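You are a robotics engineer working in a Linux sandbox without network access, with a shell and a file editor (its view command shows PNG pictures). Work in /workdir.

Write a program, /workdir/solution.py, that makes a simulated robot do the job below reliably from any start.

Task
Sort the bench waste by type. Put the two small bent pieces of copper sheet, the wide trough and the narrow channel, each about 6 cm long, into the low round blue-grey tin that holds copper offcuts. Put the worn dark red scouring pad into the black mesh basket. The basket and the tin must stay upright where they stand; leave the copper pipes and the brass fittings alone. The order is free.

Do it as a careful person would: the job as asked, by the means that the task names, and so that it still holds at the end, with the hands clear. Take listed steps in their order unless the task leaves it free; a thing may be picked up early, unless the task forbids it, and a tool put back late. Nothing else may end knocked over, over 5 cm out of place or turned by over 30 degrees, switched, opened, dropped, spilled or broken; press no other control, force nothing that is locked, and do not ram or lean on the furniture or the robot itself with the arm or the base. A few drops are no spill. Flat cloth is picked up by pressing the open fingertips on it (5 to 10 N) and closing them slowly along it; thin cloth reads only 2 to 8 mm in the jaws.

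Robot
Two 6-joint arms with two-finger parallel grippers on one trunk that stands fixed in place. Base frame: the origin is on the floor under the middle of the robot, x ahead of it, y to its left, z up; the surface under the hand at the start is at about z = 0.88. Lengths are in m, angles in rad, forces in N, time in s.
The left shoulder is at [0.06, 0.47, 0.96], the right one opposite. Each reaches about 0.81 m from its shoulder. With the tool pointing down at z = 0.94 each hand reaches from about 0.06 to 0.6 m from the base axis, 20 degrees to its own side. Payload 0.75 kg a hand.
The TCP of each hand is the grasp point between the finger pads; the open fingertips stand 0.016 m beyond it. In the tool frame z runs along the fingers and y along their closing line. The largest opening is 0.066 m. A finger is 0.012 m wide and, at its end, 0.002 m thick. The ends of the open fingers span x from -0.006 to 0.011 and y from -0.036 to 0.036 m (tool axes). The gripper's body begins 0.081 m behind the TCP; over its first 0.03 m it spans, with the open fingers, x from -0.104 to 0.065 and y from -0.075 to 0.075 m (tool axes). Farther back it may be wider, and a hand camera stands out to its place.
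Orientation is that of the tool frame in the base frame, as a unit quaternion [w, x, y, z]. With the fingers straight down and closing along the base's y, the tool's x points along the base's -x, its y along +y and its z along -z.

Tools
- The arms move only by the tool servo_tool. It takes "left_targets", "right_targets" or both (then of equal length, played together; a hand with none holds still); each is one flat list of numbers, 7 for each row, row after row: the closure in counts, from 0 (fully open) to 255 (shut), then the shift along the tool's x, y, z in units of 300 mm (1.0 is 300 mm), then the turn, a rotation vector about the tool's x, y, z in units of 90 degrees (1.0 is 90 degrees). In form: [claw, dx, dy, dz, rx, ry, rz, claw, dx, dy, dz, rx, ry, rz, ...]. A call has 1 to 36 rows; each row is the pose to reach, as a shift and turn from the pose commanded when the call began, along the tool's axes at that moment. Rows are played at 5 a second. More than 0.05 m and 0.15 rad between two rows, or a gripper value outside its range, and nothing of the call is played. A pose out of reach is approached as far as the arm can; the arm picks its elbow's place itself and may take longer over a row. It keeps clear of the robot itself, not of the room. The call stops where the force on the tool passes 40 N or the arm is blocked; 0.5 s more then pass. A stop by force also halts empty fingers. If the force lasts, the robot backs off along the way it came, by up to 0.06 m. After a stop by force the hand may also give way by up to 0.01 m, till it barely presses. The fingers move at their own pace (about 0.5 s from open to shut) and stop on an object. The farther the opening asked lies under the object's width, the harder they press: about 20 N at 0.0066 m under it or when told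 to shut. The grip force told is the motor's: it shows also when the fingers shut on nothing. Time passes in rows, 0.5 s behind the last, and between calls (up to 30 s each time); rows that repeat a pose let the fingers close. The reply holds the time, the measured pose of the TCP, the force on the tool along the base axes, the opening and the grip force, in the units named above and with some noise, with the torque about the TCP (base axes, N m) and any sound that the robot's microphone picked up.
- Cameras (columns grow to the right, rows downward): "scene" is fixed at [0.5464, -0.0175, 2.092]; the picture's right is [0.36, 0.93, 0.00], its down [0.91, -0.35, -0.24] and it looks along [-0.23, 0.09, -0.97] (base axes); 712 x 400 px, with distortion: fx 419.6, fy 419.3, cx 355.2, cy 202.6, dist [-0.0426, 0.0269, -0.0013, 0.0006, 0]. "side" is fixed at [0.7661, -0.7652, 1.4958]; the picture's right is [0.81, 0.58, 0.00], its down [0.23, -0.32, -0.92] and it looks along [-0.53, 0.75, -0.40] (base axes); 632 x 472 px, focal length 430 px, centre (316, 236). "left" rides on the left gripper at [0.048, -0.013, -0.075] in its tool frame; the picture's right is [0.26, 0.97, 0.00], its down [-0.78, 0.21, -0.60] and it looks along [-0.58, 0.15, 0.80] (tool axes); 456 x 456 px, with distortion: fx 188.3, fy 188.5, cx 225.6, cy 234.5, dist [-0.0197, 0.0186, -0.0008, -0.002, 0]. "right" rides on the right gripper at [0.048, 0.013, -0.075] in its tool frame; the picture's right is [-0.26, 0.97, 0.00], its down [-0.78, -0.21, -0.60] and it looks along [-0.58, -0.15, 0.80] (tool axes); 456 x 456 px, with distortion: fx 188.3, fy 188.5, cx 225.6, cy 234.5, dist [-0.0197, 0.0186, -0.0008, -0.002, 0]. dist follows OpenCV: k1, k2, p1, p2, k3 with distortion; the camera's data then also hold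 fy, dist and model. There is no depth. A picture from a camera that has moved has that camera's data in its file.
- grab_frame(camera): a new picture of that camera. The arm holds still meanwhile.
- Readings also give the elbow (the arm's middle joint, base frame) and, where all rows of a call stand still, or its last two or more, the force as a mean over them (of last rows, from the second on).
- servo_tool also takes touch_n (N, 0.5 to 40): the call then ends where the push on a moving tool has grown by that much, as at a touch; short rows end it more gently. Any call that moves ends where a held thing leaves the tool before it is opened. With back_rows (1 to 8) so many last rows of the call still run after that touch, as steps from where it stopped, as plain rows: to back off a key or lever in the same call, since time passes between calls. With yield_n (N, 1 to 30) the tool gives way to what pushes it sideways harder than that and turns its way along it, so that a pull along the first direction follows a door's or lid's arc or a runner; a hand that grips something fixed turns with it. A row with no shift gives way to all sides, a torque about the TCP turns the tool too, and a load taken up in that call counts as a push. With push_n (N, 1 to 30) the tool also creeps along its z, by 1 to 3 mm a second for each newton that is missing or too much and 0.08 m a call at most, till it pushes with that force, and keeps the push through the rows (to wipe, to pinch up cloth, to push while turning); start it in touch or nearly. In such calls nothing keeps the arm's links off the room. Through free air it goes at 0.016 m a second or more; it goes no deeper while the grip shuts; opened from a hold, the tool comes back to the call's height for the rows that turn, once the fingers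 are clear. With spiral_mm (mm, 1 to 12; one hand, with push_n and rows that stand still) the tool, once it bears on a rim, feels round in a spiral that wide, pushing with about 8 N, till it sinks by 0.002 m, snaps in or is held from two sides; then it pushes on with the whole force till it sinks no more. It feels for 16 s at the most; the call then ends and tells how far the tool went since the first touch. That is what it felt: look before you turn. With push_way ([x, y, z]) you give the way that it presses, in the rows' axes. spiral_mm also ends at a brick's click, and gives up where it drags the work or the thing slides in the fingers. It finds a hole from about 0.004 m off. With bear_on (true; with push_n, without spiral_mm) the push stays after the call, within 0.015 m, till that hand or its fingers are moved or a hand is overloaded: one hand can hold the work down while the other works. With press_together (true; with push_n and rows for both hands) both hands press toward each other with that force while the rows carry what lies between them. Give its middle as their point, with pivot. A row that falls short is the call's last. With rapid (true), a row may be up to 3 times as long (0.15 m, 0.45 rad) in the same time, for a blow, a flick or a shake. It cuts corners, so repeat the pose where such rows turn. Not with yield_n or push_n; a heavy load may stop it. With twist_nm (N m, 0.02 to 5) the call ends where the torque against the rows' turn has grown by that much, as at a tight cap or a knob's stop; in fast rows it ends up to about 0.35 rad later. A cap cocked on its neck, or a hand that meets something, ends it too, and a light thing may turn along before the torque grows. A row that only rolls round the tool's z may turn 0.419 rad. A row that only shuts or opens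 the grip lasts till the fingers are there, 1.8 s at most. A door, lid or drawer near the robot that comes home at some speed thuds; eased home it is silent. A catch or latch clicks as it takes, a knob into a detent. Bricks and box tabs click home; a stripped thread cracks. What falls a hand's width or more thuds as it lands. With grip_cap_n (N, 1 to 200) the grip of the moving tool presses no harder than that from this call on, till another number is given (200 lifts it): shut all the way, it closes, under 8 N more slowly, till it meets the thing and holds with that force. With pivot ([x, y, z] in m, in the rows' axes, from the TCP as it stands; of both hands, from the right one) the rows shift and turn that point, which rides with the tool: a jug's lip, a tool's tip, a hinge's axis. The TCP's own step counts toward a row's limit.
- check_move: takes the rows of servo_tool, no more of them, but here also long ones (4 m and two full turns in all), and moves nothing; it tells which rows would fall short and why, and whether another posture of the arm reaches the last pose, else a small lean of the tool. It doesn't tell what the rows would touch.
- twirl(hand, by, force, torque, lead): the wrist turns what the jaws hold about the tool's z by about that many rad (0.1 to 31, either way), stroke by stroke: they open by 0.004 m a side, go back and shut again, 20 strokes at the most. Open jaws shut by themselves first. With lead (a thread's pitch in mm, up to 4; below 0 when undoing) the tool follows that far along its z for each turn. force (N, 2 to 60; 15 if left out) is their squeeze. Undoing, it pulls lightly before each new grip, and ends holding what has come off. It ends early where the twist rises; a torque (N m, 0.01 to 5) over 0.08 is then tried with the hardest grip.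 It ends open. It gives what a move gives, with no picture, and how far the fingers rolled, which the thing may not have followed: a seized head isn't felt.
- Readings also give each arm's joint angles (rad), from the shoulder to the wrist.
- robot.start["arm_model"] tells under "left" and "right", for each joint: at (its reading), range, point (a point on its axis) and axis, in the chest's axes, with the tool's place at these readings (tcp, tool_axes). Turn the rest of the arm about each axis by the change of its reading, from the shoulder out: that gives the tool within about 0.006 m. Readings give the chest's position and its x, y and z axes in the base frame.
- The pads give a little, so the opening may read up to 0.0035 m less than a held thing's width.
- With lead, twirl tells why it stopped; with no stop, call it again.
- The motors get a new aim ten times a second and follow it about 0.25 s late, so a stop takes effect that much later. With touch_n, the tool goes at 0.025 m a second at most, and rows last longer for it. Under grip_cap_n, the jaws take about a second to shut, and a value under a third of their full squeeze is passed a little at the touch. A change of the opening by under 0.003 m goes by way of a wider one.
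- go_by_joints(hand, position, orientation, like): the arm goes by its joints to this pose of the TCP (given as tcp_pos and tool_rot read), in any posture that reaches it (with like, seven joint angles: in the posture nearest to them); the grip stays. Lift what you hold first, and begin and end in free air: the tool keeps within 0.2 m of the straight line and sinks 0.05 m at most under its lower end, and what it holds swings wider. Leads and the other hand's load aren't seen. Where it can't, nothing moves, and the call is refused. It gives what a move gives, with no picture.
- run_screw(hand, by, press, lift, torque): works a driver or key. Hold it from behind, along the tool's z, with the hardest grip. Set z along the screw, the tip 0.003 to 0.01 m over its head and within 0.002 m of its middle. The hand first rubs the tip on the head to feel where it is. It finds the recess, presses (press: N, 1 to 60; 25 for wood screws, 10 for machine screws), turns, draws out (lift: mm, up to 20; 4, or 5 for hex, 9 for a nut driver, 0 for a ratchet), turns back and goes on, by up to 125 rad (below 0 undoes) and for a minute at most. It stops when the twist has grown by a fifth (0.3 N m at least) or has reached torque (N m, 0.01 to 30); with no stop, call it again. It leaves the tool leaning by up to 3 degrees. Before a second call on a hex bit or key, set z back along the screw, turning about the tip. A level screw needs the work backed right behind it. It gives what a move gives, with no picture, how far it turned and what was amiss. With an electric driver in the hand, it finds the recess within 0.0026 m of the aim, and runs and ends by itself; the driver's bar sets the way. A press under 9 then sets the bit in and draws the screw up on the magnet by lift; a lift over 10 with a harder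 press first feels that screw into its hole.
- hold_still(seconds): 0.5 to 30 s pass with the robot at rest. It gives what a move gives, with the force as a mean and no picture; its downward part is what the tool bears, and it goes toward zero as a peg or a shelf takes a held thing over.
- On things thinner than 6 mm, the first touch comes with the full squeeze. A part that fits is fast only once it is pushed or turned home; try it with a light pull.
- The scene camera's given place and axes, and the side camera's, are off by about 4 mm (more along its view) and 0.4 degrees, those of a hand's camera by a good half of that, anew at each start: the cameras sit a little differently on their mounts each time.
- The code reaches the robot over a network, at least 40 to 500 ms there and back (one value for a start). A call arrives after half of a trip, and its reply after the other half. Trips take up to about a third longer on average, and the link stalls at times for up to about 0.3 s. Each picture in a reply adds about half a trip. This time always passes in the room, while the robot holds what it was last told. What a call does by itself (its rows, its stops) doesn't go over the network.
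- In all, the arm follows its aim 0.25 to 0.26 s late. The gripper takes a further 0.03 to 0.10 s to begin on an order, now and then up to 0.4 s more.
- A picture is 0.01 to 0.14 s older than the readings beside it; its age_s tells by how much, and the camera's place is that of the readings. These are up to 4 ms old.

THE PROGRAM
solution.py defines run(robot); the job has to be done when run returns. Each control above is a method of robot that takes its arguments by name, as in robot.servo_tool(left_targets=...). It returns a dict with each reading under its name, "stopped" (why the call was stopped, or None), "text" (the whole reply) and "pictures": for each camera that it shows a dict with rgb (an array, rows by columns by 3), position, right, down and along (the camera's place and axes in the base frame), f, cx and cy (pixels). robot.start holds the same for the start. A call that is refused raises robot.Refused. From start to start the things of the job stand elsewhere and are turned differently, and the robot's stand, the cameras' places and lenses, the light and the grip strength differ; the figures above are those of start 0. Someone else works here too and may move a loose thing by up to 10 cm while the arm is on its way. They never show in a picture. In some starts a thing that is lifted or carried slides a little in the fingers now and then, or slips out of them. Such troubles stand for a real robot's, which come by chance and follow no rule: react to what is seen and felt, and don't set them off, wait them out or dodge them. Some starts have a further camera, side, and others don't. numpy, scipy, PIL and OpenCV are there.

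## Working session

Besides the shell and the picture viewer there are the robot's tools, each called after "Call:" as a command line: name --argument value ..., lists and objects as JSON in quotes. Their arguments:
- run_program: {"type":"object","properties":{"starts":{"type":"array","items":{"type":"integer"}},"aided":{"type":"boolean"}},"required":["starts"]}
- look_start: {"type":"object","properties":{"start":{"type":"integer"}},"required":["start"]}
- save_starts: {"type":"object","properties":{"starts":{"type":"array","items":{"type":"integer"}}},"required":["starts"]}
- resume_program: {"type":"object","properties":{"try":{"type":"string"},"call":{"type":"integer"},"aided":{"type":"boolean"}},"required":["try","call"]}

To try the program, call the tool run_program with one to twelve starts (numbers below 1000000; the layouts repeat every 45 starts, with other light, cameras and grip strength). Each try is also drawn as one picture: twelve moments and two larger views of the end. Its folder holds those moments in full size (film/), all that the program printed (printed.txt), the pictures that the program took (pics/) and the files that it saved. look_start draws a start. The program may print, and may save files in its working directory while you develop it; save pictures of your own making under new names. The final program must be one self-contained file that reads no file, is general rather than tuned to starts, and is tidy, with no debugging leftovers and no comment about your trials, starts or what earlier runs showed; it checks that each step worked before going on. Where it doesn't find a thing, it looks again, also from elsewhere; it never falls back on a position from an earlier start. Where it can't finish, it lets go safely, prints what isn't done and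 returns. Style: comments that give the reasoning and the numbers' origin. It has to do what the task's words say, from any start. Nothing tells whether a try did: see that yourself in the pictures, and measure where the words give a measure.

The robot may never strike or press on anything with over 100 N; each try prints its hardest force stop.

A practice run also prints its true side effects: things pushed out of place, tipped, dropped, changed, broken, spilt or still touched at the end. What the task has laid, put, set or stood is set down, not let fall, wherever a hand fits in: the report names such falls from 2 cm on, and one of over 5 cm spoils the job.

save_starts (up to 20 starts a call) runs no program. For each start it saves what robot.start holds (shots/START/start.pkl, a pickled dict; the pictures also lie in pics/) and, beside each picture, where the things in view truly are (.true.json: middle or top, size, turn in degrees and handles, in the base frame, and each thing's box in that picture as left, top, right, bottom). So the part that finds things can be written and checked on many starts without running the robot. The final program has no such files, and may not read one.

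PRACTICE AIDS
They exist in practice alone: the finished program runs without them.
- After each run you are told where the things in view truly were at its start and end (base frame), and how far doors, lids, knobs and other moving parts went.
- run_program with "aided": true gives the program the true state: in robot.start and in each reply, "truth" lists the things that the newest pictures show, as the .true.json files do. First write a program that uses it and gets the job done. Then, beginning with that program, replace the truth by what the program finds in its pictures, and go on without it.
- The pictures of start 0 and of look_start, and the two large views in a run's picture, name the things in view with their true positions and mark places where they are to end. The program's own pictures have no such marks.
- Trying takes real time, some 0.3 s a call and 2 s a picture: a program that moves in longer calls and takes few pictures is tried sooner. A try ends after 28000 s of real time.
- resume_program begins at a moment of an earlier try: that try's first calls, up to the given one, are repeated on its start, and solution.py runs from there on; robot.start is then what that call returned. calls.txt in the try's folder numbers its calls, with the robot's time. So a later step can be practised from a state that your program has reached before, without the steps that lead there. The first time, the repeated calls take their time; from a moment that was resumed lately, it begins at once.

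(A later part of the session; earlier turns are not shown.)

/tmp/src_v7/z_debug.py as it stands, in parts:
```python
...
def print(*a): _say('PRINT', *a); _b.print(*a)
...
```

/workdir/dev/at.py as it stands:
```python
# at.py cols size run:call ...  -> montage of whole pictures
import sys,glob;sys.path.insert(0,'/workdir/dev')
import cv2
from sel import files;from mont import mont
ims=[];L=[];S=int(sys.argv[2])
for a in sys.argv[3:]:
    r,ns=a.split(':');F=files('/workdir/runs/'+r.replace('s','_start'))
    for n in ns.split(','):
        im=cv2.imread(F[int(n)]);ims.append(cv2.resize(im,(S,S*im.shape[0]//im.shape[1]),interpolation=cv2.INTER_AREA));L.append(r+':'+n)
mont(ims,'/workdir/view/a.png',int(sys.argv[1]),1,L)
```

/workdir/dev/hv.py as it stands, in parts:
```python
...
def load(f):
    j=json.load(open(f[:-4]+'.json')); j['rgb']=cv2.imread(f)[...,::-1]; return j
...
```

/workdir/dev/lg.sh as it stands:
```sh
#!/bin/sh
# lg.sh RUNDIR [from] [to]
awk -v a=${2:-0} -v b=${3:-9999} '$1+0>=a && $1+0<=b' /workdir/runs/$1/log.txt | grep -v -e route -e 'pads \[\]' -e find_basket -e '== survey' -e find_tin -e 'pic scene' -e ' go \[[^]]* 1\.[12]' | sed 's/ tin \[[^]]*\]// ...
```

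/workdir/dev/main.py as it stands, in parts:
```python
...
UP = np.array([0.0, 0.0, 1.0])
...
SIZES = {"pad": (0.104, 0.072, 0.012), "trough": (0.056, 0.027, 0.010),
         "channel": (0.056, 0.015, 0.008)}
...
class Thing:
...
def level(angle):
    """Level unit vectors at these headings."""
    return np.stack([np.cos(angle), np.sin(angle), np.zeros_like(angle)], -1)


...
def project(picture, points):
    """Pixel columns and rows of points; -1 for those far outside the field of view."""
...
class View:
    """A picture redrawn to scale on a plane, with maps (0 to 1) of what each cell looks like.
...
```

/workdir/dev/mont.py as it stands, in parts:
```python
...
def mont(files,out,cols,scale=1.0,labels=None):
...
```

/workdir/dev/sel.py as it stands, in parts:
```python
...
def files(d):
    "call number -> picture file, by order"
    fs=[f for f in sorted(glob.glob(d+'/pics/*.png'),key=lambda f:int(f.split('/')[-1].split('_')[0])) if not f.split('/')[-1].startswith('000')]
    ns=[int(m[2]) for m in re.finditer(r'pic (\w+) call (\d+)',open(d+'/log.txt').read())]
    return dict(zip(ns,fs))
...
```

Call:
run_program --starts '[232,97,96,142]'

```text
start 232: the program ran to its end; ended at 499 s after 316 calls; force stops 0; side effects: none; picture: runs/050_start232/film.png
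truly, at the start (base frame, m): copper trough middle [0.526, -0.034, 0.884], turned 5.0 degrees; scrap tin middle [0.252, -0.241, 0.903], turned 126.0 degrees; copper channel middle [0.556, -0.131, 0.884], turned 84.0 degrees; scouring pad middle [0.399, -0.067, 0.886]; waste paper basket middle [0.381, 0.228, 1.025], turned 28.0 degrees; wire brush middle [0.26, 0.57, 0.9], turned -88.0 degrees; copper boiler plate middle [0.499, 0.51, 0.883], turned -90.0 degrees; pipe offcut middle [0.238, -0.251, 0.887], turned 126.0 degrees; pipe offcut middle [0.251, -0.241, 0.887], turned 126.0 degrees; pipe offcut middle [0.265, -0.231, 0.887], turned 126.0 degrees; union nut on the bent pipe middle [0.525, -0.314, 0.885], turned -90.0 degrees; steel parts tray middle [0.54, -0.61, 0.891], turned 0.0 degrees; steel cab side middle [0.497, 0.68, 0.881], turned -90.0 degrees; timer dial middle [0.621, 0.536, 0.918], turned to 0.0 degrees (shut 0.0, open 120.0); bent copper pipe middle [0.56, -0.333, 0.887], turned -90.0 degrees; pressure gauge middle [0.552, -0.267, 0.89], turned -89.0 degrees
truly, at the end (base frame, m): copper trough middle [0.526, -0.034, 0.884], turned 5.0 degrees; scrap tin middle [0.252, -0.241, 0.903], turned 126.0 degrees; copper channel middle [0.542, -0.104, 0.884], turned 63.0 degrees; scouring pad middle [0.399, -0.067, 0.886]; waste paper basket middle [0.381, 0.228, 1.025], turned 28.0 degrees; small brass nut middle [0.595, -0.151, 0.882], turned -90.0 degrees; valve adjuster middle [0.656, -0.12, 0.909], turned to 0.0 degrees (shut -180.0, open 180.0); valve spindle middle [0.656, -0.12, 0.907], slid to -0.0 (shut 0.0, open 0.002); safety valve middle [0.656, -0.12, 0.894], turned -90.0 degrees; valve adjuster middle [0.658, -0.17, 0.909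], turned to -0.0 degrees (shut -180.0, open 180.0); safety valve middle [0.658, -0.17, 0.894], turned -90.0 degrees; thin copper pipe middle [0.57, -0.251, 0.882], turned -90.0 degrees; tread plate middle [0.651, -0.007, 0.883], turned -90.0 degrees; thick copper pipe middle [0.544, -0.245, 0.887], turned -90.0 degrees; pressure gauge middle [0.552, -0.267, 0.89], turned -89.0 degrees; copper washer middle [0.67, -0.252, 0.881], turned -90.0 degrees
truly, parts that move: timer dial turns from 0 (shut) to 120 (open) degrees: 0 at the start, 0 to 0 on the way, 0 at the end; vice jaw slides from 0 (shut) to 80 (open) mm: 0 at the start, 0 to 0 on the way, 0 at the end; pump lever turns from 0 (shut) to 30 (open) degrees: -0 at the start, -0 to -0 on the way, -0 at the end; valve adjuster turns from -180 (shut) to 180 (open) degrees: -0 at the start, -0 to -0 on the way, -0 at the end; valve adjuster turns from -180 (shut) to 180 (open) degrees: 0 at the start, 0 to 0 on the way, 0 at the end; valve spindle slides from 0 (shut) to 2 (open) mm: -0 at the start, -0 to -0 on the way, -0 at the end
push8 7.0 tilt37 hd90  z 13.1 11.6 gap 15.1 14.9 14.9 ok
push  26.6 tilt37 hd-27 z 12.8 11.5 gap 14.5 0.0 0.1 LOST
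push14 11.7 tilt37 hd75  z 11.5 9.9 gap 14.7 14.6 14.4 ok
push8 6.0 tilt37 hd75  z 11.8 10.1 gap 15.1 15.1 15.0 ok
push  27.9 tilt37 hd75  z 11.8 10.0 gap 14.5 14.5 14.2 ok
push14 13.2 tilt37 hd75  z 11.5 9.9 gap 14.6 14.5 14.5 ok
push8 6.4 tilt37 hd70  z 11.2 9.3 gap 15.3 15.3 15.3 ok
push  29.0 tilt37 hd70  z 10.9 9.2 gap 14.2 14.1 14.1 ok
push14 13.0 tilt37 hd75  z 11.7 9.9 gap 14.8 14.8 14.4 ok
push8 7.6 tilt37 hd75  z 11.5 9.8 gap 15.2 15.2 14.8 ok
push  27.3 tilt30 hd75  z 9.7 7.9 gap 14.4 14.2 14.2 ok
push14 11.2 tilt30 hd75  z 9.8 8.1 gap 14.6 14.4 14.3 ok
Not done: the pad still lies on the bench; the trough still lies on the bench; the channel still lies on the bench.

start 97: the program ran to its end; ended at 375 s after 262 calls; force stops 0; side effects: none; picture: runs/050_start97/film.png
truly, at the start (base frame, m): copper trough middle [0.526, -0.034, 0.884], turned 5.0 degrees; scrap tin middle [0.252, -0.241, 0.903], turned 126.0 degrees; copper channel middle [0.556, -0.131, 0.884], turned 84.0 degrees; scouring pad middle [0.399, -0.067, 0.886]; waste paper basket middle [0.381, 0.228, 1.025], turned 28.0 degrees; wire brush middle [0.26, 0.57, 0.9], turned -88.0 degrees; copper boiler plate middle [0.499, 0.51, 0.883], turned -90.0 degrees; pipe offcut middle [0.238, -0.251, 0.887], turned 126.0 degrees; pipe offcut middle [0.251, -0.241, 0.887], turned 126.0 degrees; pipe offcut middle [0.265, -0.231, 0.887], turned 126.0 degrees; union nut on the bent pipe middle [0.525, -0.314, 0.885], turned -90.0 degrees; steel parts tray middle [0.54, -0.61, 0.891], turned 0.0 degrees; union nut on the gauge pipe middle [0.483, -0.256, 0.886], turned -89.0 degrees; steel cab side middle [0.497, 0.68, 0.881], turned -90.0 degrees; timer dial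 middle [0.621, 0.536, 0.918], turned to 0.0 degrees (shut 0.0, open 120.0); bent copper pipe middle [0.56, -0.333, 0.887], turned -90.0 degrees
truly, at the end (base frame, m): copper trough middle [0.526, -0.034, 0.884], turned 5.0 degrees; scrap tin middle [0.252, -0.241, 0.903], turned 126.0 degrees; copper channel middle [0.499, -0.123, 0.884], turned 46.0 degrees; scouring pad middle [0.399, -0.067, 0.886]; waste paper basket middle [0.381, 0.228, 1.025], turned 28.0 degrees; small brass nut middle [0.595, -0.151, 0.882], turned -90.0 degrees; union nut on the gauge pipe middle [0.483, -0.256, 0.886], turned -89.0 degrees; thin copper pipe middle [0.57, -0.251, 0.882], turned -90.0 degrees; valve adjuster middle [0.656, -0.12, 0.909], turned to 0.0 degrees (shut -180.0, open 180.0); safety valve middle [0.656, -0.12, 0.894], turned -90.0 degrees; thick copper pipe middle [0.544, -0.245, 0.887], turned -90.0 degrees; pressure gauge middle [0.552, -0.267, 0.89], turned -89.0 degrees; valve adjuster middle [0.658, -0.17, 0.909], turned to -0.0 degrees (shut -180.0, open 180.0); safety valve middle [0.658, -0.17, 0.894], turned -90.0 degrees; small steel screw middle [0.622, -0.227, 0.883], turned -90.0 degrees; tread plate middle [0.651, -0.007, 0.883], turned -90.0 degrees
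truly, parts that move: timer dial turns from 0 (shut) to 120 (open) degrees: 0 at the start, 0 to 0 on the way, 0 at the end; vice jaw slides from 0 (shut) to 80 (open) mm: 0 at the start, 0 to 0 on the way, 0 at the end; pump lever turns from 0 (shut) to 30 (open) degrees: -0 at the start, -0 to -0 on the way, -0 at the end; valve adjuster turns from -180 (shut) to 180 (open) degrees: -0 at the start, -0 to -0 on the way, -0 at the end; valve adjuster turns from -180 (shut) to 180 (open) degrees: 0 at the start, 0 to 0 on the way, 0 at the end; valve spindle slides from 0 (shut) to 2 (open) mm: -0 at the start, -0 to -0 on the way, -0 at the end
push8 5.0 tilt37 hd-27 z 12.9 11.7 gap 15.2 0.0 0.1 LOST
push  30.9 tilt37 hd85  z 12.5 11.3 gap 14.5 14.4 14.4 ok
push14 12.1 tilt37 hd80  z 12.4 10.6 gap 15.1 0.0 0.1 LOST
push8 7.9 tilt37 hd80  z 12.2 10.6 gap 15.0 0.0 0.0 LOST
push  31.4 tilt22 hd55  z 6.4 4.6 gap 14.5 14.5 14.4 ok
push14 11.3 tilt22 hd55  z 6.1 4.9 gap 14.7 14.7 14.7 ok
push8 8.5 tilt22 hd55  z 6.2 4.6 gap 15.2 15.2 15.2 ok
push  31.0 tilt22 hd55  z 6.3 4.6 gap 14.3 14.3 14.3 ok
push14 13.3 tilt22 hd55  z 6.1 4.5 gap 14.7 14.6 14.6 ok
push8 7.0 tilt22 hd55  z 6.3 4.8 gap 15.2 15.2 15.2 ok
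push  33.2 tilt12 hd60  z 4.6 3.4 gap 14.6 14.5 14.5 ok
push14 12.4 tilt12 hd55  z 5.0 3.5 gap 15.2 15.2 14.6 ok
Not done: the pad still lies on the bench; the trough still lies on the bench; the channel still lies on the bench.

start 96: the program ran to its end; ended at 364 s after 242 calls; force stops 0; side effects: none; picture: runs/050_start96/film.png
truly, at the start (base frame, m): copper trough middle [0.494, -0.111, 0.884], turned -108.0 degrees; scrap tin middle [0.274, -0.427, 0.903], turned -67.0 degrees; copper channel middle [0.552, -0.231, 0.884], turned 126.0 degrees; scouring pad middle [0.275, -0.164, 0.886]; waste paper basket middle [0.448, 0.175, 1.025], turned -96.0 degrees; wire brush middle [0.26, 0.47, 0.9], turned -88.0 degrees; pipe offcut middle [0.29, -0.421, 0.887], turned -67.0 degrees; pipe offcut middle [0.275, -0.427, 0.887], turned -67.0 degrees; pipe offcut middle [0.259, -0.434, 0.887], turned -67.0 degrees; copper boiler plate middle [0.499, 0.41, 0.883], turned -90.0 degrees; union nut on the gauge pipe middle [0.483, -0.356, 0.886], turned -89.0 degrees; steel cab side middle [0.497, 0.58, 0.881], turned -90.0 degrees; union nut on the bent pipe middle [0.525, -0.414, 0.885], turned -90.0 degrees; pressure gauge middle [0.552, -0.367, 0.89], turned -89.0 degrees; thick copper pipe middle [0.544, -0.345, 0.887], turned -90.0 degrees; bent copper pipe middle [0.56, -0.433, 0.887], turned -90.0 degrees
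truly, at the end (base frame, m): copper trough middle [0.494, -0.111, 0.884], turned -108.0 degrees; scrap tin middle [0.274, -0.427, 0.903], turned -67.0 degrees; copper channel middle [0.591, -0.168, 0.884], turned 134.0 degrees; scouring pad middle [0.275, -0.164, 0.886]; waste paper basket middle [0.448, 0.175, 1.025], turned -96.0 degrees; valve adjuster middle [0.656, -0.22, 0.909], turned to 0.0 degrees (shut -180.0, open 180.0); safety valve middle [0.656, -0.22, 0.894], turned -90.0 degrees; small brass nut middle [0.595, -0.251, 0.882], turned -90.0 degrees; tread plate middle [0.655, -0.101, 0.883], turned -89.0 degrees; valve adjuster middle [0.658, -0.27, 0.909], turned to -0.0 degrees (shut -180.0, open 180.0); safety valve middle [0.658, -0.27, 0.894], turned -90.0 degrees; small steel screw middle [0.622, -0.327, 0.883], turned -90.0 degrees; thin copper pipe middle [0.57, -0.351, 0.882], turned -90.0 degrees; thick copper pipe middle [0.544, -0.345, 0.887], turned -90.0 degrees; copper washer middle [0.67, -0.352, 0.881], turned -90.0 degrees; pressure gauge middle [0.552, -0.367, 0.89], turned -89.0 degrees
truly, parts that move: vice jaw slides from 0 (shut) to 80 (open) mm: 0 at the start, 0 to 0 on the way, 0 at the end; vice screw bar turns from 0 (shut) to 200 (open) degrees: 0 at the start, 0 to 0 on the way, 0 at the end; valve adjuster turns from -180 (shut) to 180 (open) degrees: 0 at the start, 0 to 0 on the way, 0 at the end; valve adjuster turns from -180 (shut) to 180 (open) degrees: -0 at the start, -0 to -0 on the way, -0 at the end
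push8 7.3 tilt12 hd-40 z 0.7 0.1 gap 15.4 0.0 0.0 LOST
push  20.5 tilt12 hd-35 z 0.4 -0.3 gap 14.8 0.0 0.0 LOST
push14 11.3 tilt22 hd-35 z 0.4 0.2 gap 15.5 0.0 0.0 LOST
push8 7.5 tilt22 hd-35 z 0.6 0.2 gap 15.6 15.0 15.0 ok
push  18.1 tilt22 hd-35 z 0.8 0.2 gap 14.8 14.5 14.4 ok
push14 11.6 tilt22 hd-35 z 0.7 0.3 gap 15.0 0.0 0.0 LOST
push8 7.4 tilt30 hd-35 z 1.4 0.7 gap 15.7 0.0 0.1 LOST
push  17.8 tilt30 hd-35 z 1.0 0.8 gap 14.9 14.4 14.4 ok
push14 12.2 tilt30 hd-30 z 0.5 0.6 gap 15.2 15.0 15.0 ok
push8 7.6 tilt30 hd-30 z 0.4 0.5 gap 15.5 15.4 15.4 ok
push  18.6 tilt30 hd-20 z 0.2 -0.2 gap 15.1 0.0 0.0 LOST
push14 11.3 tilt37 hd-25 z 0.9 0.9 gap 16.0 0.0 0.2 LOST
Not done: the pad still lies on the bench; the channel still lies on the bench; the trough still lies on the bench.

start 142: the program ran to its end; ended at 404 s after 273 calls; force stops 0; side effects: none; picture: runs/050_start142/film.png
truly, at the start (base frame, m): copper trough middle [0.526, -0.034, 0.884], turned 5.0 degrees; scrap tin middle [0.252, -0.241, 0.903], turned 126.0 degrees; copper channel middle [0.556, -0.131, 0.884], turned 84.0 degrees; scouring pad middle [0.399, -0.067, 0.886]; waste paper basket middle [0.381, 0.228, 1.025], turned 28.0 degrees; wire brush middle [0.26, 0.57, 0.9], turned -88.0 degrees; copper boiler plate middle [0.499, 0.51, 0.883], turned -90.0 degrees; pipe offcut middle [0.238, -0.251, 0.887], turned 126.0 degrees; pipe offcut middle [0.251, -0.241, 0.887], turned 126.0 degrees; pipe offcut middle [0.265, -0.231, 0.887], turned 126.0 degrees; union nut on the bent pipe middle [0.525, -0.314, 0.885], turned -90.0 degrees; steel parts tray middle [0.54, -0.61, 0.891], turned 0.0 degrees; steel cab side middle [0.497, 0.68, 0.881], turned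 -90.0 degrees; timer dial middle [0.621, 0.536, 0.918], turned to 0.0 degrees (shut 0.0, open 120.0); bent copper pipe middle [0.56, -0.333, 0.887], turned -90.0 degrees; pressure gauge middle [0.552, -0.267, 0.89], turned -89.0 degrees
truly, at the end (base frame, m): copper trough middle [0.526, -0.034, 0.884], turned 5.0 degrees; scrap tin middle [0.252, -0.241, 0.903], turned 126.0 degrees; copper channel middle [0.551, -0.143, 0.884], turned 174.0 degrees; scouring pad middle [0.399, -0.067, 0.886]; waste paper basket middle [0.381, 0.228, 1.025], turned 28.0 degrees; small brass nut middle [0.595, -0.151, 0.882], turned -90.0 degrees; valve adjuster middle [0.656, -0.12, 0.909], turned to 0.0 degrees (shut -180.0, open 180.0); valve adjuster middle [0.658, -0.17, 0.909], turned to -0.0 degrees (shut -180.0, open 180.0); safety valve middle [0.656, -0.12, 0.894], turned -90.0 degrees; thin copper pipe middle [0.57, -0.251, 0.882], turned -90.0 degrees; safety valve middle [0.658, -0.17, 0.894], turned -90.0 degrees; small steel screw middle [0.622, -0.227, 0.883], turned -90.0 degrees; thick copper pipe middle [0.544, -0.245, 0.887], turned -90.0 degrees; pressure gauge middle [0.552, -0.267, 0.89], turned -89.0 degrees; union nut on the gauge pipe middle [0.483, -0.256, 0.886], turned -90.0 degrees; tread plate middle [0.651, -0.007, 0.883], turned -90.0 degrees
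truly, parts that move: timer dial turns from 0 (shut) to 120 (open) degrees: 0 at the start, 0 to 0 on the way, 0 at the end; vice jaw slides from 0 (shut) to 80 (open) mm: 0 at the start, 0 to 0 on the way, 0 at the end; pump lever turns from 0 (shut) to 30 (open) degrees: -0 at the start, -0 to -0 on the way, -0 at the end; valve adjuster turns from -180 (shut) to 180 (open) degrees: -0 at the start, -0 to -0 on the way, -0 at the end; valve adjuster turns from -180 (shut) to 180 (open) degrees: 0 at the start, 0 to 0 on the way, 0 at the end; valve spindle slides from 0 (shut) to 2 (open) mm: -0 at the start, -0 to -0 on the way, -0 at the end
sb no channel where it was seen
push8 8.1 tilt12 hd30  z 3.8 2.5 gap 15.3 15.4 15.1 ok
push  28.7 tilt12 hd25  z 3.5 2.2 gap 14.4 14.4 14.4 ok
sb no channel where it was seen
push14 11.8 tilt37 hd-35 z 0.6 -0.3 gap 15.7 15.7 15.7 ok
push8 7.4 tilt37 hd-35 z 0.5 -0.4 gap 16.0 15.9 15.9 ok
push  24.9 tilt37 hd-35 z 0.5 -0.3 gap 15.2 15.2 15.2 ok
push14 11.6 tilt37 hd-35 z 0.9 -0.4 gap 15.8 15.8 15.8 ok
push8 5.2 tilt37 hd-35 z 0.5 -0.4 gap 16.1 16.1 16.1 ok
push  29.7 tilt37 hd-40 z 0.7 -0.4 gap 15.0 15.0 15.0 ok
push14 12.2 tilt37 hd-40 z 0.5 -0.2 gap 15.8 15.8 15.8 ok
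push8 8.5 tilt30 hd-40 z 0.5 -0.5 gap 15.8 0.0 0.1 LOST
push  32.8 tilt37 hd-30 z 1.1 -0.2 gap 15.1 15.1 15.1 ok
push14 11.6 tilt30 hd-25 z 1.0 -0.5 gap 15.4 15.3 15.3 ok
Not done: the pad still lies on the bench; the trough still lies on the bench; the channel still lies on the bench.
```

```bash
cd /workdir; for s in 232 97 96 142; do echo $s; sh dev/lg.sh 050_start$s | grep -B3 'LOST' | grep -v '^--' | cut -c1-100; done
```

```text
232
 78.7 r go [ 0.556 -0.123 0.926] err [-1. -1. -3.] F [12. 6. -4.] g 0.0153 
 79.9 STOP call 49 stopped in row 2 (right hand): the held thing left the tool
 79.9 r go [ 0.559 -0.127 0.928] err [ 3. -4. 2.] F [10. 4. 3.] g 0.0001 
 79.9 PRINT push 26.6 tilt37 hd-27 z 12.8 11.5 gap 14.5 0.0 0.1 LOST
97
 33.3 r jaws [ 0.548 -0.124 0.892] F [-3. -3. 9.] g 0.0152 5.0
 35.0 STOP call 22 stopped in row 3 (right hand): the held thing left the tool
 35.0 r go [ 0.55 -0.124 0.928] err [-1. -1. -1.] F [-13. -5. -3.] g 0.0001 
 35.0 PRINT push8 5.0 tilt37 hd-27 z 12.9 11.7 gap 15.2 0.0 0.1 LOST
 95.2 r jaws [ 0.558 -0.127 0.891] F [ 7. 2. 12.] g 0.0151 12.1
 96.7 STOP call 71 stopped in row 3 (right hand): the held thing left the tool
 96.7 r go [ 0.559 -0.126 0.923] err [-1. -1. -7.] F [-15. -6. -0.] g 0.0001 
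 96.7 PRINT push14 12.1 tilt37 hd80 z 12.4 10.6 gap 15.1 0.0 0.1 LOST
123.0 r go [ 0.56 -0.124 0.928] err [ 0. -1. -2.] F [22. 9. -1.] g 0.0152 
124.2 STOP call 94 stopped in row 3 (right hand): the held thing left the tool
124.2 r go [ 0.574 -0.144 0.929] err [ 14. -20. 1.] F [8. 3. 2.] g 0.0 
124.2 PRINT push8 7.9 tilt37 hd80 z 12.2 10.6 gap 15.0 0.0 0.0 LOST
96
 31.5 r jaws [ 0.555 -0.239 0.88 ] F [-9. -4. 7.] g 0.0154 7.3
 33.1 STOP call 19 stopped in row 4 (right hand): the held thing left the tool
 33.1 r go [ 0.558 -0.237 0.909] err [ -2. -0. -21.] F [-10. -6. -1.] g 0.0 
 33.1 PRINT push8 7.3 tilt12 hd-40 z 0.7 0.1 gap 15.4 0.0 0.0 LOST
 55.0 r jaws [ 0.559 -0.233 0.88 ] F [ 3. 3. 10.] g 0.0148 20.5
 56.6 STOP call 37 stopped in row 4 (right hand): the held thing left the tool
 56.6 r go [ 0.561 -0.23 0.913] err [ -1. 0. -17.] F [2. 1. 6.] g 0.0 
 56.6 PRINT push 20.5 tilt12 hd-35 z 0.4 -0.3 gap 14.8 0.0 0.0 LOST
 80.1 r jaws [ 0.576 -0.219 0.88 ] F [ 3. 3. 10.] g 0.0155 11.3
 81.6 STOP call 55 stopped in row 4 (right hand): the held thing left the tool
 81.6 r go [ 0.577 -0.218 0.911] err [ -2. -1. -18.] F [-4. -3. 3.] g 0.0 
 81.6 PRINT push14 11.3 tilt22 hd-35 z 0.4 0.2 gap 15.5 0.0 0.0 LOST
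172.0 r go [ 0.584 -0.207 0.927] err [-2. -0. -3.] F [11. 8. -2.] g 0.0024 
172.9 STOP call 116 stopped in row 1 (right hand): the held thing left the tool
172.9 r go [ 0.584 -0.208 0.927] err [-0. -1. 1.] F [-12. -9. -5.] g 0.0 
172.9 PRINT push14 11.6 tilt22 hd-35 z 0.7 0.3 gap 15.0 0.0 0.0 LOST
196.6 r jaws [ 0.586 -0.212 0.881] F [ 5. 4. 11.] g 0.0157 7.4
198.1 STOP call 133 stopped in row 4 (right hand): the held thing left the tool
198.1 r go [ 0.588 -0.21 0.911] err [ -2. -0. -19.] F [-7. -5. 1.] g 0.0001 
198.1 PRINT push8 7.4 tilt30 hd-35 z 1.4 0.7 gap 15.7 0.0 0.1 LOST
332.4 r jaws [ 0.593 -0.197 0.88 ] F [ 8. 6. 11.] g 0.0151 18.6
333.9 STOP call 220 stopped in row 4 (right hand): the held thing left the tool
333.9 r go [ 0.593 -0.196 0.91 ] err [ -3. -2. -20.] F [-14. -10. -2.] g 0.0 
333.9 PRINT push 18.6 tilt30 hd-20 z 0.2 -0.2 gap 15.1 0.0 0.0 LOST
357.6 r jaws [ 0.597 -0.183 0.881] F [-1. -0. 8.] g 0.016 11.3
359.2 STOP call 239 stopped in row 4 (right hand): the held thing left the tool
359.2 r go [ 0.598 -0.181 0.913] err [ -2. -0. -16.] F [-9. -8. 1.] g 0.0002 
359.2 PRINT push14 11.3 tilt37 hd-25 z 0.9 0.9 gap 16.0 0.0 0.2 LOST
142
336.9 r go [ 0.531 -0.156 0.926] err [-1. -4. -4.] F [ 6. 6. -6.] g 0.0165 
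338.1 STOP call 226 stopped in row 3 (right hand): the held thing left the tool
338.1 r go [ 0.547 -0.18 0.928] err [ 16. -25. 2.] F [5. 7. 2.] g 0.0001 
338.1 PRINT push8 8.5 tilt30 hd-40 z 0.5 -0.5 gap 15.8 0.0 0.1 LOST
```

```bash
cd /workdir; sh dev/lg.sh 048_start192 150 215; ls runs/048_start192/film; sed -n 108,135p runs/048_start192/calls.txt | grep grab
```

```text
151.0 r go [ 0.516 -0.133 0.958] err [ 2. -1. 3.] F [15. 12. 1.] g 0.0001 
151.0 pic right call 97 trough [0.37, -0.282, 0.894] channel [0.514, -0.129, 0.884]
151.0 in_hand [False, 0.000] 
152.2 r go [ 0.515 -0.134 0.967] err [ 0. -0. -0.] F [ 5. 4. -6.] g 0.0001 
153.9 r go [ 0.51 -0.136 0.889] err [-1. 1. -5.] F [-16. -12. -2.] g 0.0001 
155.6 r jaws [ 0.511 -0.136 0.889] F [-10. -8. 0.] g 0.0511 0.1
155.6 PRINT Looking again: the channel was not delivered.
157.3 r go [ 0.515 -0.133 0.958] err [ 1. -0. 8.] F [16. 14. 2.] g 0.0511 
162.7 pieces [channel(0.5025 -0.1300 a10 s0.73), channel(0.5075 -0.1450 a60 s0.16)] 
162.7 plan_grip Touch(right c0.02 tilt22 hd10 d0.508 gap0.051) 
162.7 == carry channel(0.5025 -0.1300 a10 s1.00) Touch(right c0.02 tilt22 hd10 d0.508 gap0.051)
169.4 r go [ 0.514 -0.127 0.965] err [ 4. -1. -3.] F [-15. -13. -3.] g 0.0509 
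169.4 pic right call 105 trough [0.37, -0.282, 0.894] channel [0.514, -0.129, 0.884]
169.4 pieces [channel(0.5085 -0.1360 a5 s0.88), channel(0.5280 -0.1180 a70 s0.22)] 
169.4 plan_grip Touch(right c0.03 tilt22 hd5 d0.512 gap0.051) 
171.5 r go [ 0.513 -0.132 0.918] err [-2. 1. 0.] F [-14. -12. -3.] g 0.0509 
171.5 pic right call 107 trough [0.37, -0.282, 0.894] channel [0.546, -0.172, 0.884]
171.5 pieces [channel(0.5310 -0.1690 a20 s0.58), trough(0.5220 -0.1555 a105 s0.24)] 
171.5 plan_grip Touch(right c0.02 tilt22 hd20 d0.502 gap0.051) 
173.9 r go [ 0.538 -0.167 0.97 ] err [-0. -3. 1.] F [18. 14. 2.] g 0.0509 
173.9 pic right call 109 trough [0.37, -0.282, 0.894] channel [0.567, -0.198, 0.884]
173.9 pieces [channel(0.5550 -0.2005 a0 s0.64), channel(0.5670 -0.1840 a125 s0.20)] 
173.9 plan_grip Touch(right c0.53 tilt22 hd10 d0.508 gap0.054) 
176.5 r go [ 0.564 -0.198 0.966] err [ 1. -1. -2.] F [-18. -11. -6.] g 0.0537 
176.5 pic right call 111 trough [0.37, -0.282, 0.894] channel [0.567, -0.198, 0.884]
176.5 pieces [channel(0.5625 -0.2020 a10 s0.88), channel(0.5805 -0.2185 a115 s0.30)] 
176.5 plan_grip Touch(right c0.13 tilt12 hd-10 d0.554 gap0.057) 
179.2 r go [ 0.57 -0.198 0.967] err [ 1. 2. -0.] F [-22. -14. -7.] g 0.057 
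179.2 pic right call 113 trough [0.37, -0.282, 0.894] channel [0.567, -0.198, 0.884]
179.2 pieces [channel(0.5610 -0.1990 a10 s0.90), channel(0.5880 -0.2320 a165 s0.33)] 
179.2 plan_grip Touch(right c0.53 tilt12 hd10 d0.548 gap0.051) 
181.8 r go [ 0.568 -0.196 0.916] err [ 2. 0. -1.] F [5. 4. 8.] g 0.0509 
181.8 pic right call 115 trough [0.37, -0.282, 0.894] channel [0.567, -0.198, 0.884]
181.8 pieces [channel(0.5640 -0.2005 a10 s0.92), channel(0.5640 -0.2170 a140 s0.31)] 
181.8 plan_grip Touch(right c0.52 tilt12 hd10 d0.548 gap0.051) 
184.1 r go [ 0.565 -0.2 0.893] err [-1. -0. -1.] F [-5. -2. 2.] g 0.0509 
189.4 r land [ 0.564 -0.202 0.882] low 0.869 892.8 889.3 883.6 882.0 881.9 881.9 881.9 F [-11. -5. 5.]
191.3 r jaws [ 0.563 -0.2 0.881] F [-2. 2. 6.] g 0.015 28.7
193.0 r go [ 0.567 -0.2 0.958] err [-1. -2. 2.] F [ 9. 6. -4.] g 0.015 
193.0 == put_in_tin
197.5 r go [ 0.364 -0.272 0.967] err [-1. -0. -3.] F [14. 10. 3.] g 0.015 
197.5 pic right call 126 trough [0.367, -0.283, 0.894] channel [0.371, -0.271, 0.967]
197.5 tin_below [[ 0.354 -0.277 0.88 ], 0.909] 
197.5 in_hand [True, 0.004] 
200.2 r go [ 0.356 -0.276 0.919] err [1. 0. 3.] F [ 3. 2. 10.] g 0.0151 
203.7 r land [ 0.354 -0.277 0.903] low 0.902 919.5 914.4 907.6 904.5 903.4 F [-1. -0. 10.]
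205.2 r jaws [ 0.353 -0.277 0.9 ] F [-0. -0. 5.] g 0.027 0.1
207.3 r go [ 0.353 -0.277 0.968] err [ 0. -0. -2.] F [ -2. 0. -11.] g 0.027 
210.8 pic side call 136 trough [0.367, -0.282, 0.895] channel [0.361, -0.274, 0.899]
210.8 tin_differs True 
210.8 pieces [channel(0.2850 0.6050 a40 s0.37), channel(0.2900 0.5350 a40 s0.35)] 
210.8 PRINT All sorted.
210.8 real 275 cpu 16
00_0s.png
01_8s.png
02_26s.png
03_49s.png
04_61s.png
05_79s.png
06_96s.png
07_121s.png
08_138s.png
09_163s.png
10_193s.png
11_212s.png
109 174.1 s grab_frame
111 176.7 s grab_frame
113 179.3 s grab_frame
115 182.0 s grab_frame
126 197.7 s grab_frame
135 211.0 s grab_frame
```

```bash
cd /workdir; python3 dev/at.py 3 456 048s192:111,115,126; cp view/a.png view/b.png; python3 - <<'EOF'
import cv2,numpy as np
d='/workdir/runs/048_start192/'
ims=[cv2.imread(d+'film/'+n) for n in ['09_163s.png','10_193s.png','11_212s.png']]
print([i.shape for i in ims])
cv2.imwrite('/workdir/view/c.png',np.hstack([cv2.resize(i,(600,600*i.shape[0]//i.shape[1])) for i in ims]))
EOF
```

```text
[(400, 640, 3), (400, 640, 3), (400, 640, 3)]
```

View /workdir/view/b.png

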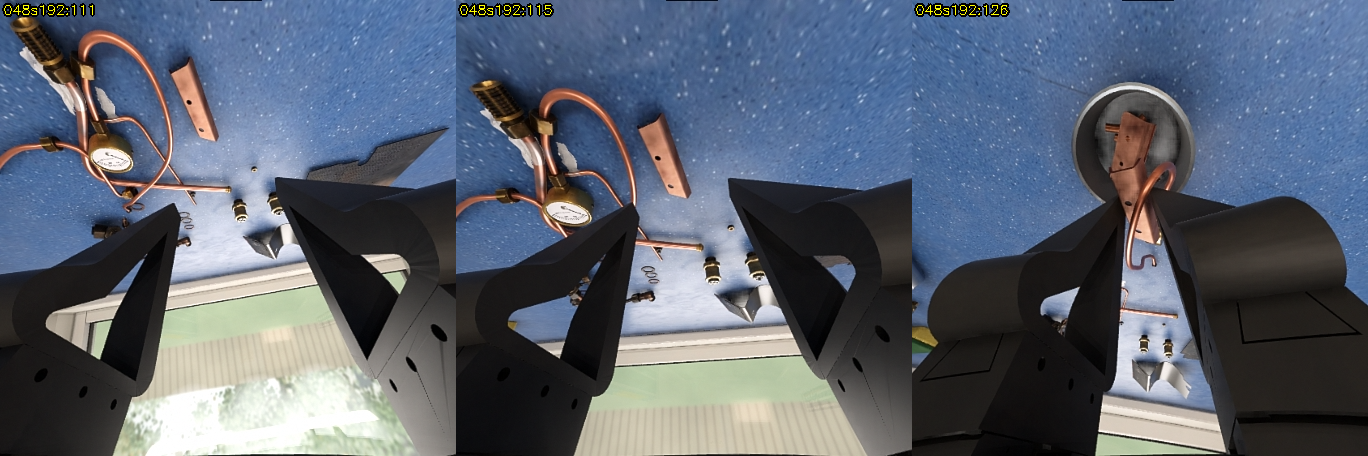

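View /workdir/view/c.png

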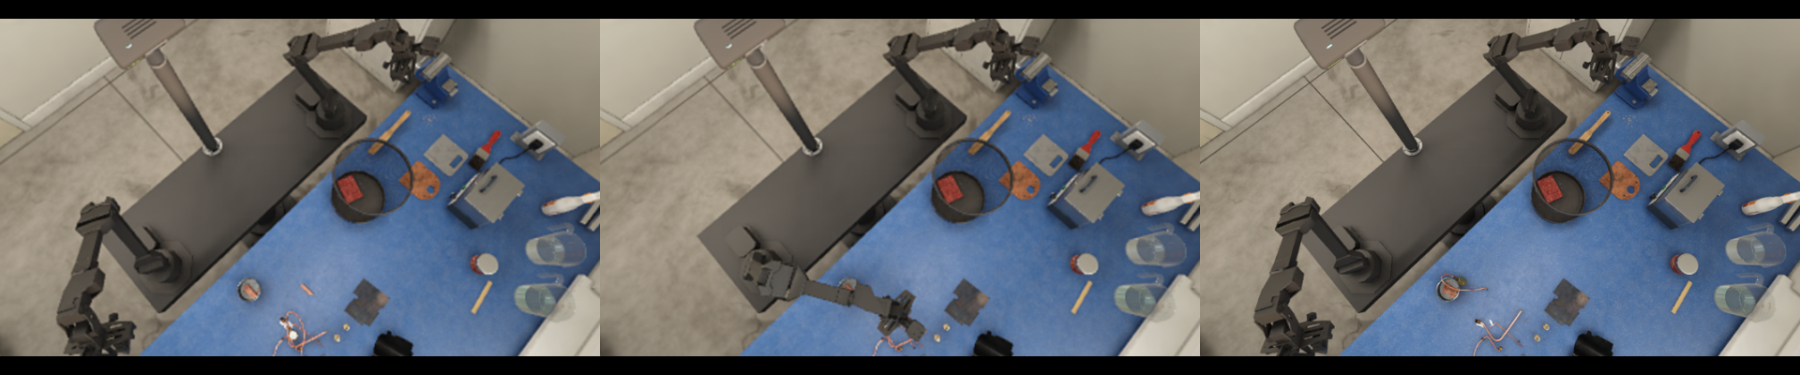

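```bash
cd /workdir/dev; cat hv.py sel.py mont.py ed.py; cat pp2.py
```

```text
# hand-picture regression, old vs new, with synthetic light
import sys,glob,re,json,pickle;sys.path.insert(0,'/workdir/dev')
import numpy as np,cv2
cv2.setNumThreads(1)
import main as N, main_old as O
from sel import files
from multiprocessing import Pool
def load(f):
    j=json.load(open(f[:-4]+'.json')); j['rgb']=cv2.imread(f)[...,::-1]; return j
def cases(kind):
    out=[]
    for d in sorted(glob.glob('/workdir/runs/03[0134689]*')):
        F=files(d); last=None; tip=None; n=0
        for l in open(d+'/log.txt'):
            m=re.search(r' [rl] go \[([^\]]*)\]',l)
            if m: tip=np.array(m[1].split(),float)
            m=re.search(r'pic (\w+) call (\d+)',l)
            if m: last=(m[1],int(m[2])); used=False
            if last and last[0] in('left','right') and (' '+kind+' ') in l and not used and last[1] in F:
                used=True; n+=1
                if n>(4 if kind!='pieces' else 8): break
                if kind=='tin_below': r=np.array(re.search(r'\[\[([^\]]*)\]',l)[1].split(),float)
                elif kind=='pieces':
                    m=re.search(r'\((-?[\d.]+) (-?[\d.]+) a(\d+) s([\d.]+)',l); r=np.array([float(m[1]),float(m[2]),.88])
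                    if float(m[4])<0.6 or tip[2]>1.1: continue
                else: r='True' in l
                out.append((F[last[1]],tip,r))
    return out
LIGHTS={'as is':(0,1),'warm':(.25,1),'cool':(-.2,1),'bright':(0,1.5),'dark':(0,.65)}
def relit(p,w,g):
    q=dict(p); q['rgb']=np.uint8(np.clip(p['rgb']*g*np.exp(np.array([w*.55,0,-w*.45])),0,255)); return q
def one(a):
    kind,(f,tip,r)=a; p=load(f); o=[]
    for w,g in LIGHTS.values():
        q=relit(p,w,g); row=[]
        for M in (O,N):
            if kind=='tin_below':
                c,s=M.tin_below(q,r,tip); row.append(s if M.apart(c,r)<0.006 else -s)
            elif kind=='pieces':
                v=M.View(q,r+.005*M.UP,0.1,0.0015); t=v.pieces((M.apart(v.points,r)<0.04)&v.seen,v.copper)[0]; row.append(t.score if M.apart(t.centre,r)<0.007 else -abs(t.score))
            else:
                cam=np.array([q['right'],q['down'],q['along']]).T
                sg=1 if 'left' in f else -1
                ct=np.array([[.26*sg,.97,0],[-.78,.21*sg,-.6],[-.58,.15*sg,.8]]).T
                U,_,V=np.linalg.svd(cam@ct.T); h=M.in_hand(q,tip,U@V)[0]; row.append(1 if h==r else -1 if r else -2)
        o.append(row)
    return o
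if __name__=='__main__':
    kind=sys.argv[1]; C=cases(kind)[::int(sys.argv[2]) if len(sys.argv)>2 else 1]
    with Pool(2) as P: R=np.array(P.map(one,[(kind,c) for c in C]))
    pickle.dump((C,R),open('/tmp/hv_%s.pkl'%kind,'wb')); print(kind,len(C))
    for i,n in enumerate(LIGHTS):
        if kind=='in_hand': print('%-7s'%n,*['miss %d false %d |'%((R[:,i,k]==-1).sum(),(R[:,i,k]==-2).sum()) for k in (0,1)])
        else: print('%-7s'%n,*[str(np.percentile(R[:,i,k],[0,2,10,50]).round(2))+' wrong %d low %d |'%((R[:,i,k]<0).sum(),(abs(R[:,i,k])<(.6 if kind=='tin_below' else .45)).sum()) for k in (0,1)])
    print([('/'.join(C[j][0].split('/')[3::2]),round(float(R[j,0,1]),2)) for j in np.argsort(R[:,0,1])[:4]])
# montage of the pictures taken just before log lines matching a word
import sys,glob,re;sys.path.insert(0,'/workdir/dev')
import cv2,numpy as np
from mont import mont
def calls(d,word):
    out=[];last=None
    for l in open(d+'/log.txt'):
        m=re.search(r'pic (\w+) call (\d+)',l)
        if m:last=m
        elif word in l and last and (not out or out[-1][0]!=int(last[2])):out.append((int(last[2]),last[1],l))
    return out
def files(d):
    "call number -> picture file, by order"
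    fs=[f for f in sorted(glob.glob(d+'/pics/*.png'),key=lambda f:int(f.split('/')[-1].split('_')[0])) if not f.split('/')[-1].startswith('000')]
    ns=[int(m[2]) for m in re.finditer(r'pic (\w+) call (\d+)',open(d+'/log.txt').read())]
    return dict(zip(ns,fs))
if __name__=='__main__':
    ims=[];L=[];S=int(sys.argv[4])
    for d in sorted(glob.glob('/workdir/runs/'+sys.argv[1]+'*')):
        F=files(d)
        for n,cam,l in calls(d,sys.argv[2]):
            if cam in('scene','side'):continue
            im=cv2.imread(F[n]);ims.append(cv2.resize(im[20:340,68:388],(S,S),interpolation=cv2.INTER_AREA));L.append(d.split('start')[-1]+':'+F[n].split('/')[-1][:3]+' '+re.findall(r'-?\d\.\d\d\d',l.split(sys.argv[2])[1]+'0.000')[-2 if 'tin' in sys.argv[2] else 0])
    mont(ims,'/workdir/view/a.png',int(sys.argv[3]),1,L)
import sys,cv2,numpy as np
def mont(files,out,cols,scale=1.0,labels=None):
    ims=[]
    for i,f in enumerate(files):
        im=cv2.imread(f) if isinstance(f,str) else f
        if im is None: continue
        im=cv2.resize(im,None,fx=scale,fy=scale,interpolation=cv2.INTER_AREA if scale<1 else cv2.INTER_CUBIC)
        l=labels[i] if labels else (f if isinstance(f,str) else str(i))
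        cv2.putText(im,l[-40:],(3,14),0,0.45,(0,0,0),3);cv2.putText(im,l[-40:],(3,14),0,0.45,(0,255,255),1)
        ims.append(im)
    h=max(i.shape[0] for i in ims);w=max(i.shape[1] for i in ims)
    rows=(len(ims)+cols-1)//cols
    M=np.zeros((rows*h,cols*w,3),np.uint8)
    for k,im in enumerate(ims):
        M[(k//cols)*h:(k//cols)*h+im.shape[0],(k%cols)*w:(k%cols)*w+im.shape[1]]=im
    cv2.imwrite(out,M)
if __name__=='__main__':
    mont(sys.argv[4:],sys.argv[1],int(sys.argv[2]),float(sys.argv[3]))
def sub(f,*pairs):
    f='/workdir/dev/src/'+f;s=open(f).read()
    for a,b in zip(pairs[::2],pairs[1::2]):
        if isinstance(a,tuple):
            i=s.index(a[0]);j=s.index(a[1],i) if a[1] else len(s);s=s[:i]+b+s[j:]
        else:
            assert s.count(a)==1,(s.count(a),a);s=s.replace(a,b)
    open(f,'w').write(s)
exec(open('/workdir/dev/dv.py').read())
import pickle,time
def desc(t):
    if t.q is None or np.isnan(t.q).any():return 'none'
    e,w,p,f,R=links(t.hand,t.q)
    return '%s c%.2f t%.0f d%.3f'%(t.hand[0],t.cost,np.degrees(np.arccos(-R[2,2])),np.linalg.norm(w-SHOULDERS[t.hand]))
for s in ([int(a) for a in sys.argv[1:]] or range(35)):
    st=pickle.load(open(f'/workdir/shots/{s}/start.pkl','rb'))
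    class R: start=st
    j=Job(R);j.pictures=lambda:iter([st['pictures']['scene'],st['pictures']['side']])
    try:j.survey()
    except Setback as e: print(s,e);continue
    o='%2d'%s
    for t in j.room.things:
        j.room.focus(t);g=plan_grip(j.room,t)
        o+=' | %s r%.2f %s'%(t.name[:2],apart(t.centre,SHOULDERS[carrier(t.name)]),desc(g))
        if g.cost>0.3: o+=' SL '+desc(plan_slide(j.room,t,list(SHOULDERS)))
    print(o,flush=True)
```

```bash
cd /workdir/dev; cat > nb.py <<'EOF'
import sys,glob,re,json,pickle;sys.path.insert(0,'/workdir/dev')
import numpy as np,cv2
cv2.setNumThreads(1)
from main import *
from sel import files;from mont import mont
from hv import load
from multiprocessing import Pool
def cases():
    out=[]
    for d in sorted(glob.glob('/workdir/runs/03[34689]*')+glob.glob('/workdir/runs/048*')):
        F=files(d); last=None; tip=None;n=0
        for l in open(d+'/log.txt'):
            m=re.search(r' [rl] go \[([^\]]*)\]',l)
            if m: tip=np.array(m[1].split(),float)
            m=re.search(r'pic (\w+) call (\d+)',l)
            if m: last=(m[1],int(m[2])); used=False
            if last and last[0] in('left','right') and ' pieces ' in l and not used and last[1] in F:
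                used=True
                m=re.search(r'\[(\w+)\((-?[\d.]+) (-?[\d.]+) a(\d+) s([\d.]+)',l)
                if float(m[5])<0.45 or not .94<tip[2]<1.1: continue
                n+=1
                if n<14: out.append((F[last[1]],Thing(m[1],np.array([float(m[2]),float(m[3]),.88]),np.radians(float(m[4])))))
    return out
def beside(self, piece):
    beyond = piece.beyond(self.points)
    _, labels = cv2.connectedComponents(np.uint8(self.warm > 0.5))
    own = np.isin(labels, labels[beyond < 0]) & (beyond < 0.009)
    return (labels > 0) & ~own & (beyond>0.004)
def one(c):
    f,t=c;p=load(f);v=View(p,t.centre+SIZES[t.name][2]/2*UP,0.06,0.0015);m=beside(v,t)
    a,b=((v.points-t.centre)@level(t.angle+np.array([0,np.pi/2])).T).transpose(2,0,1)
    d=np.where(m&(abs(a)<0.012),abs(b),1).min()
    col,row=project(p,v.points);im=cv2.remap(np.ascontiguousarray(p['rgb'][...,::-1]),col,row,cv2.INTER_LINEAR)
    im2=im.copy();im2[m]=(0,255,0);im2[abs(t.beyond(v.points))<.0007]=255
    return d,np.hstack([im,im2])
if __name__=='__main__':
    C=cases()
    with Pool(2) as P:R=P.map(one,C)
    d=np.array([r[0] for r in R]);print(len(d),[(x,(d<x).sum()) for x in(.02,.025,.03,.035,.04,.05)])
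    o=np.argsort(d)[:28]
    mont([R[i][1] for i in o],'/workdir/view/a.png',4,2,[C[i][0].split('/')[3].replace('_start','s')+':'+C[i][0].split('/')[-1][:3]+' %s %.0f'%(C[i][1].name[:2],1000*d[i]) for i in o])
EOF
python3 nb.py
```

```text
223 [(0.02, np.int64(10)), (0.025, np.int64(17)), (0.03, np.int64(17)), (0.035, np.int64(18)), (0.04, np.int64(25)), (0.05, np.int64(32))]
```

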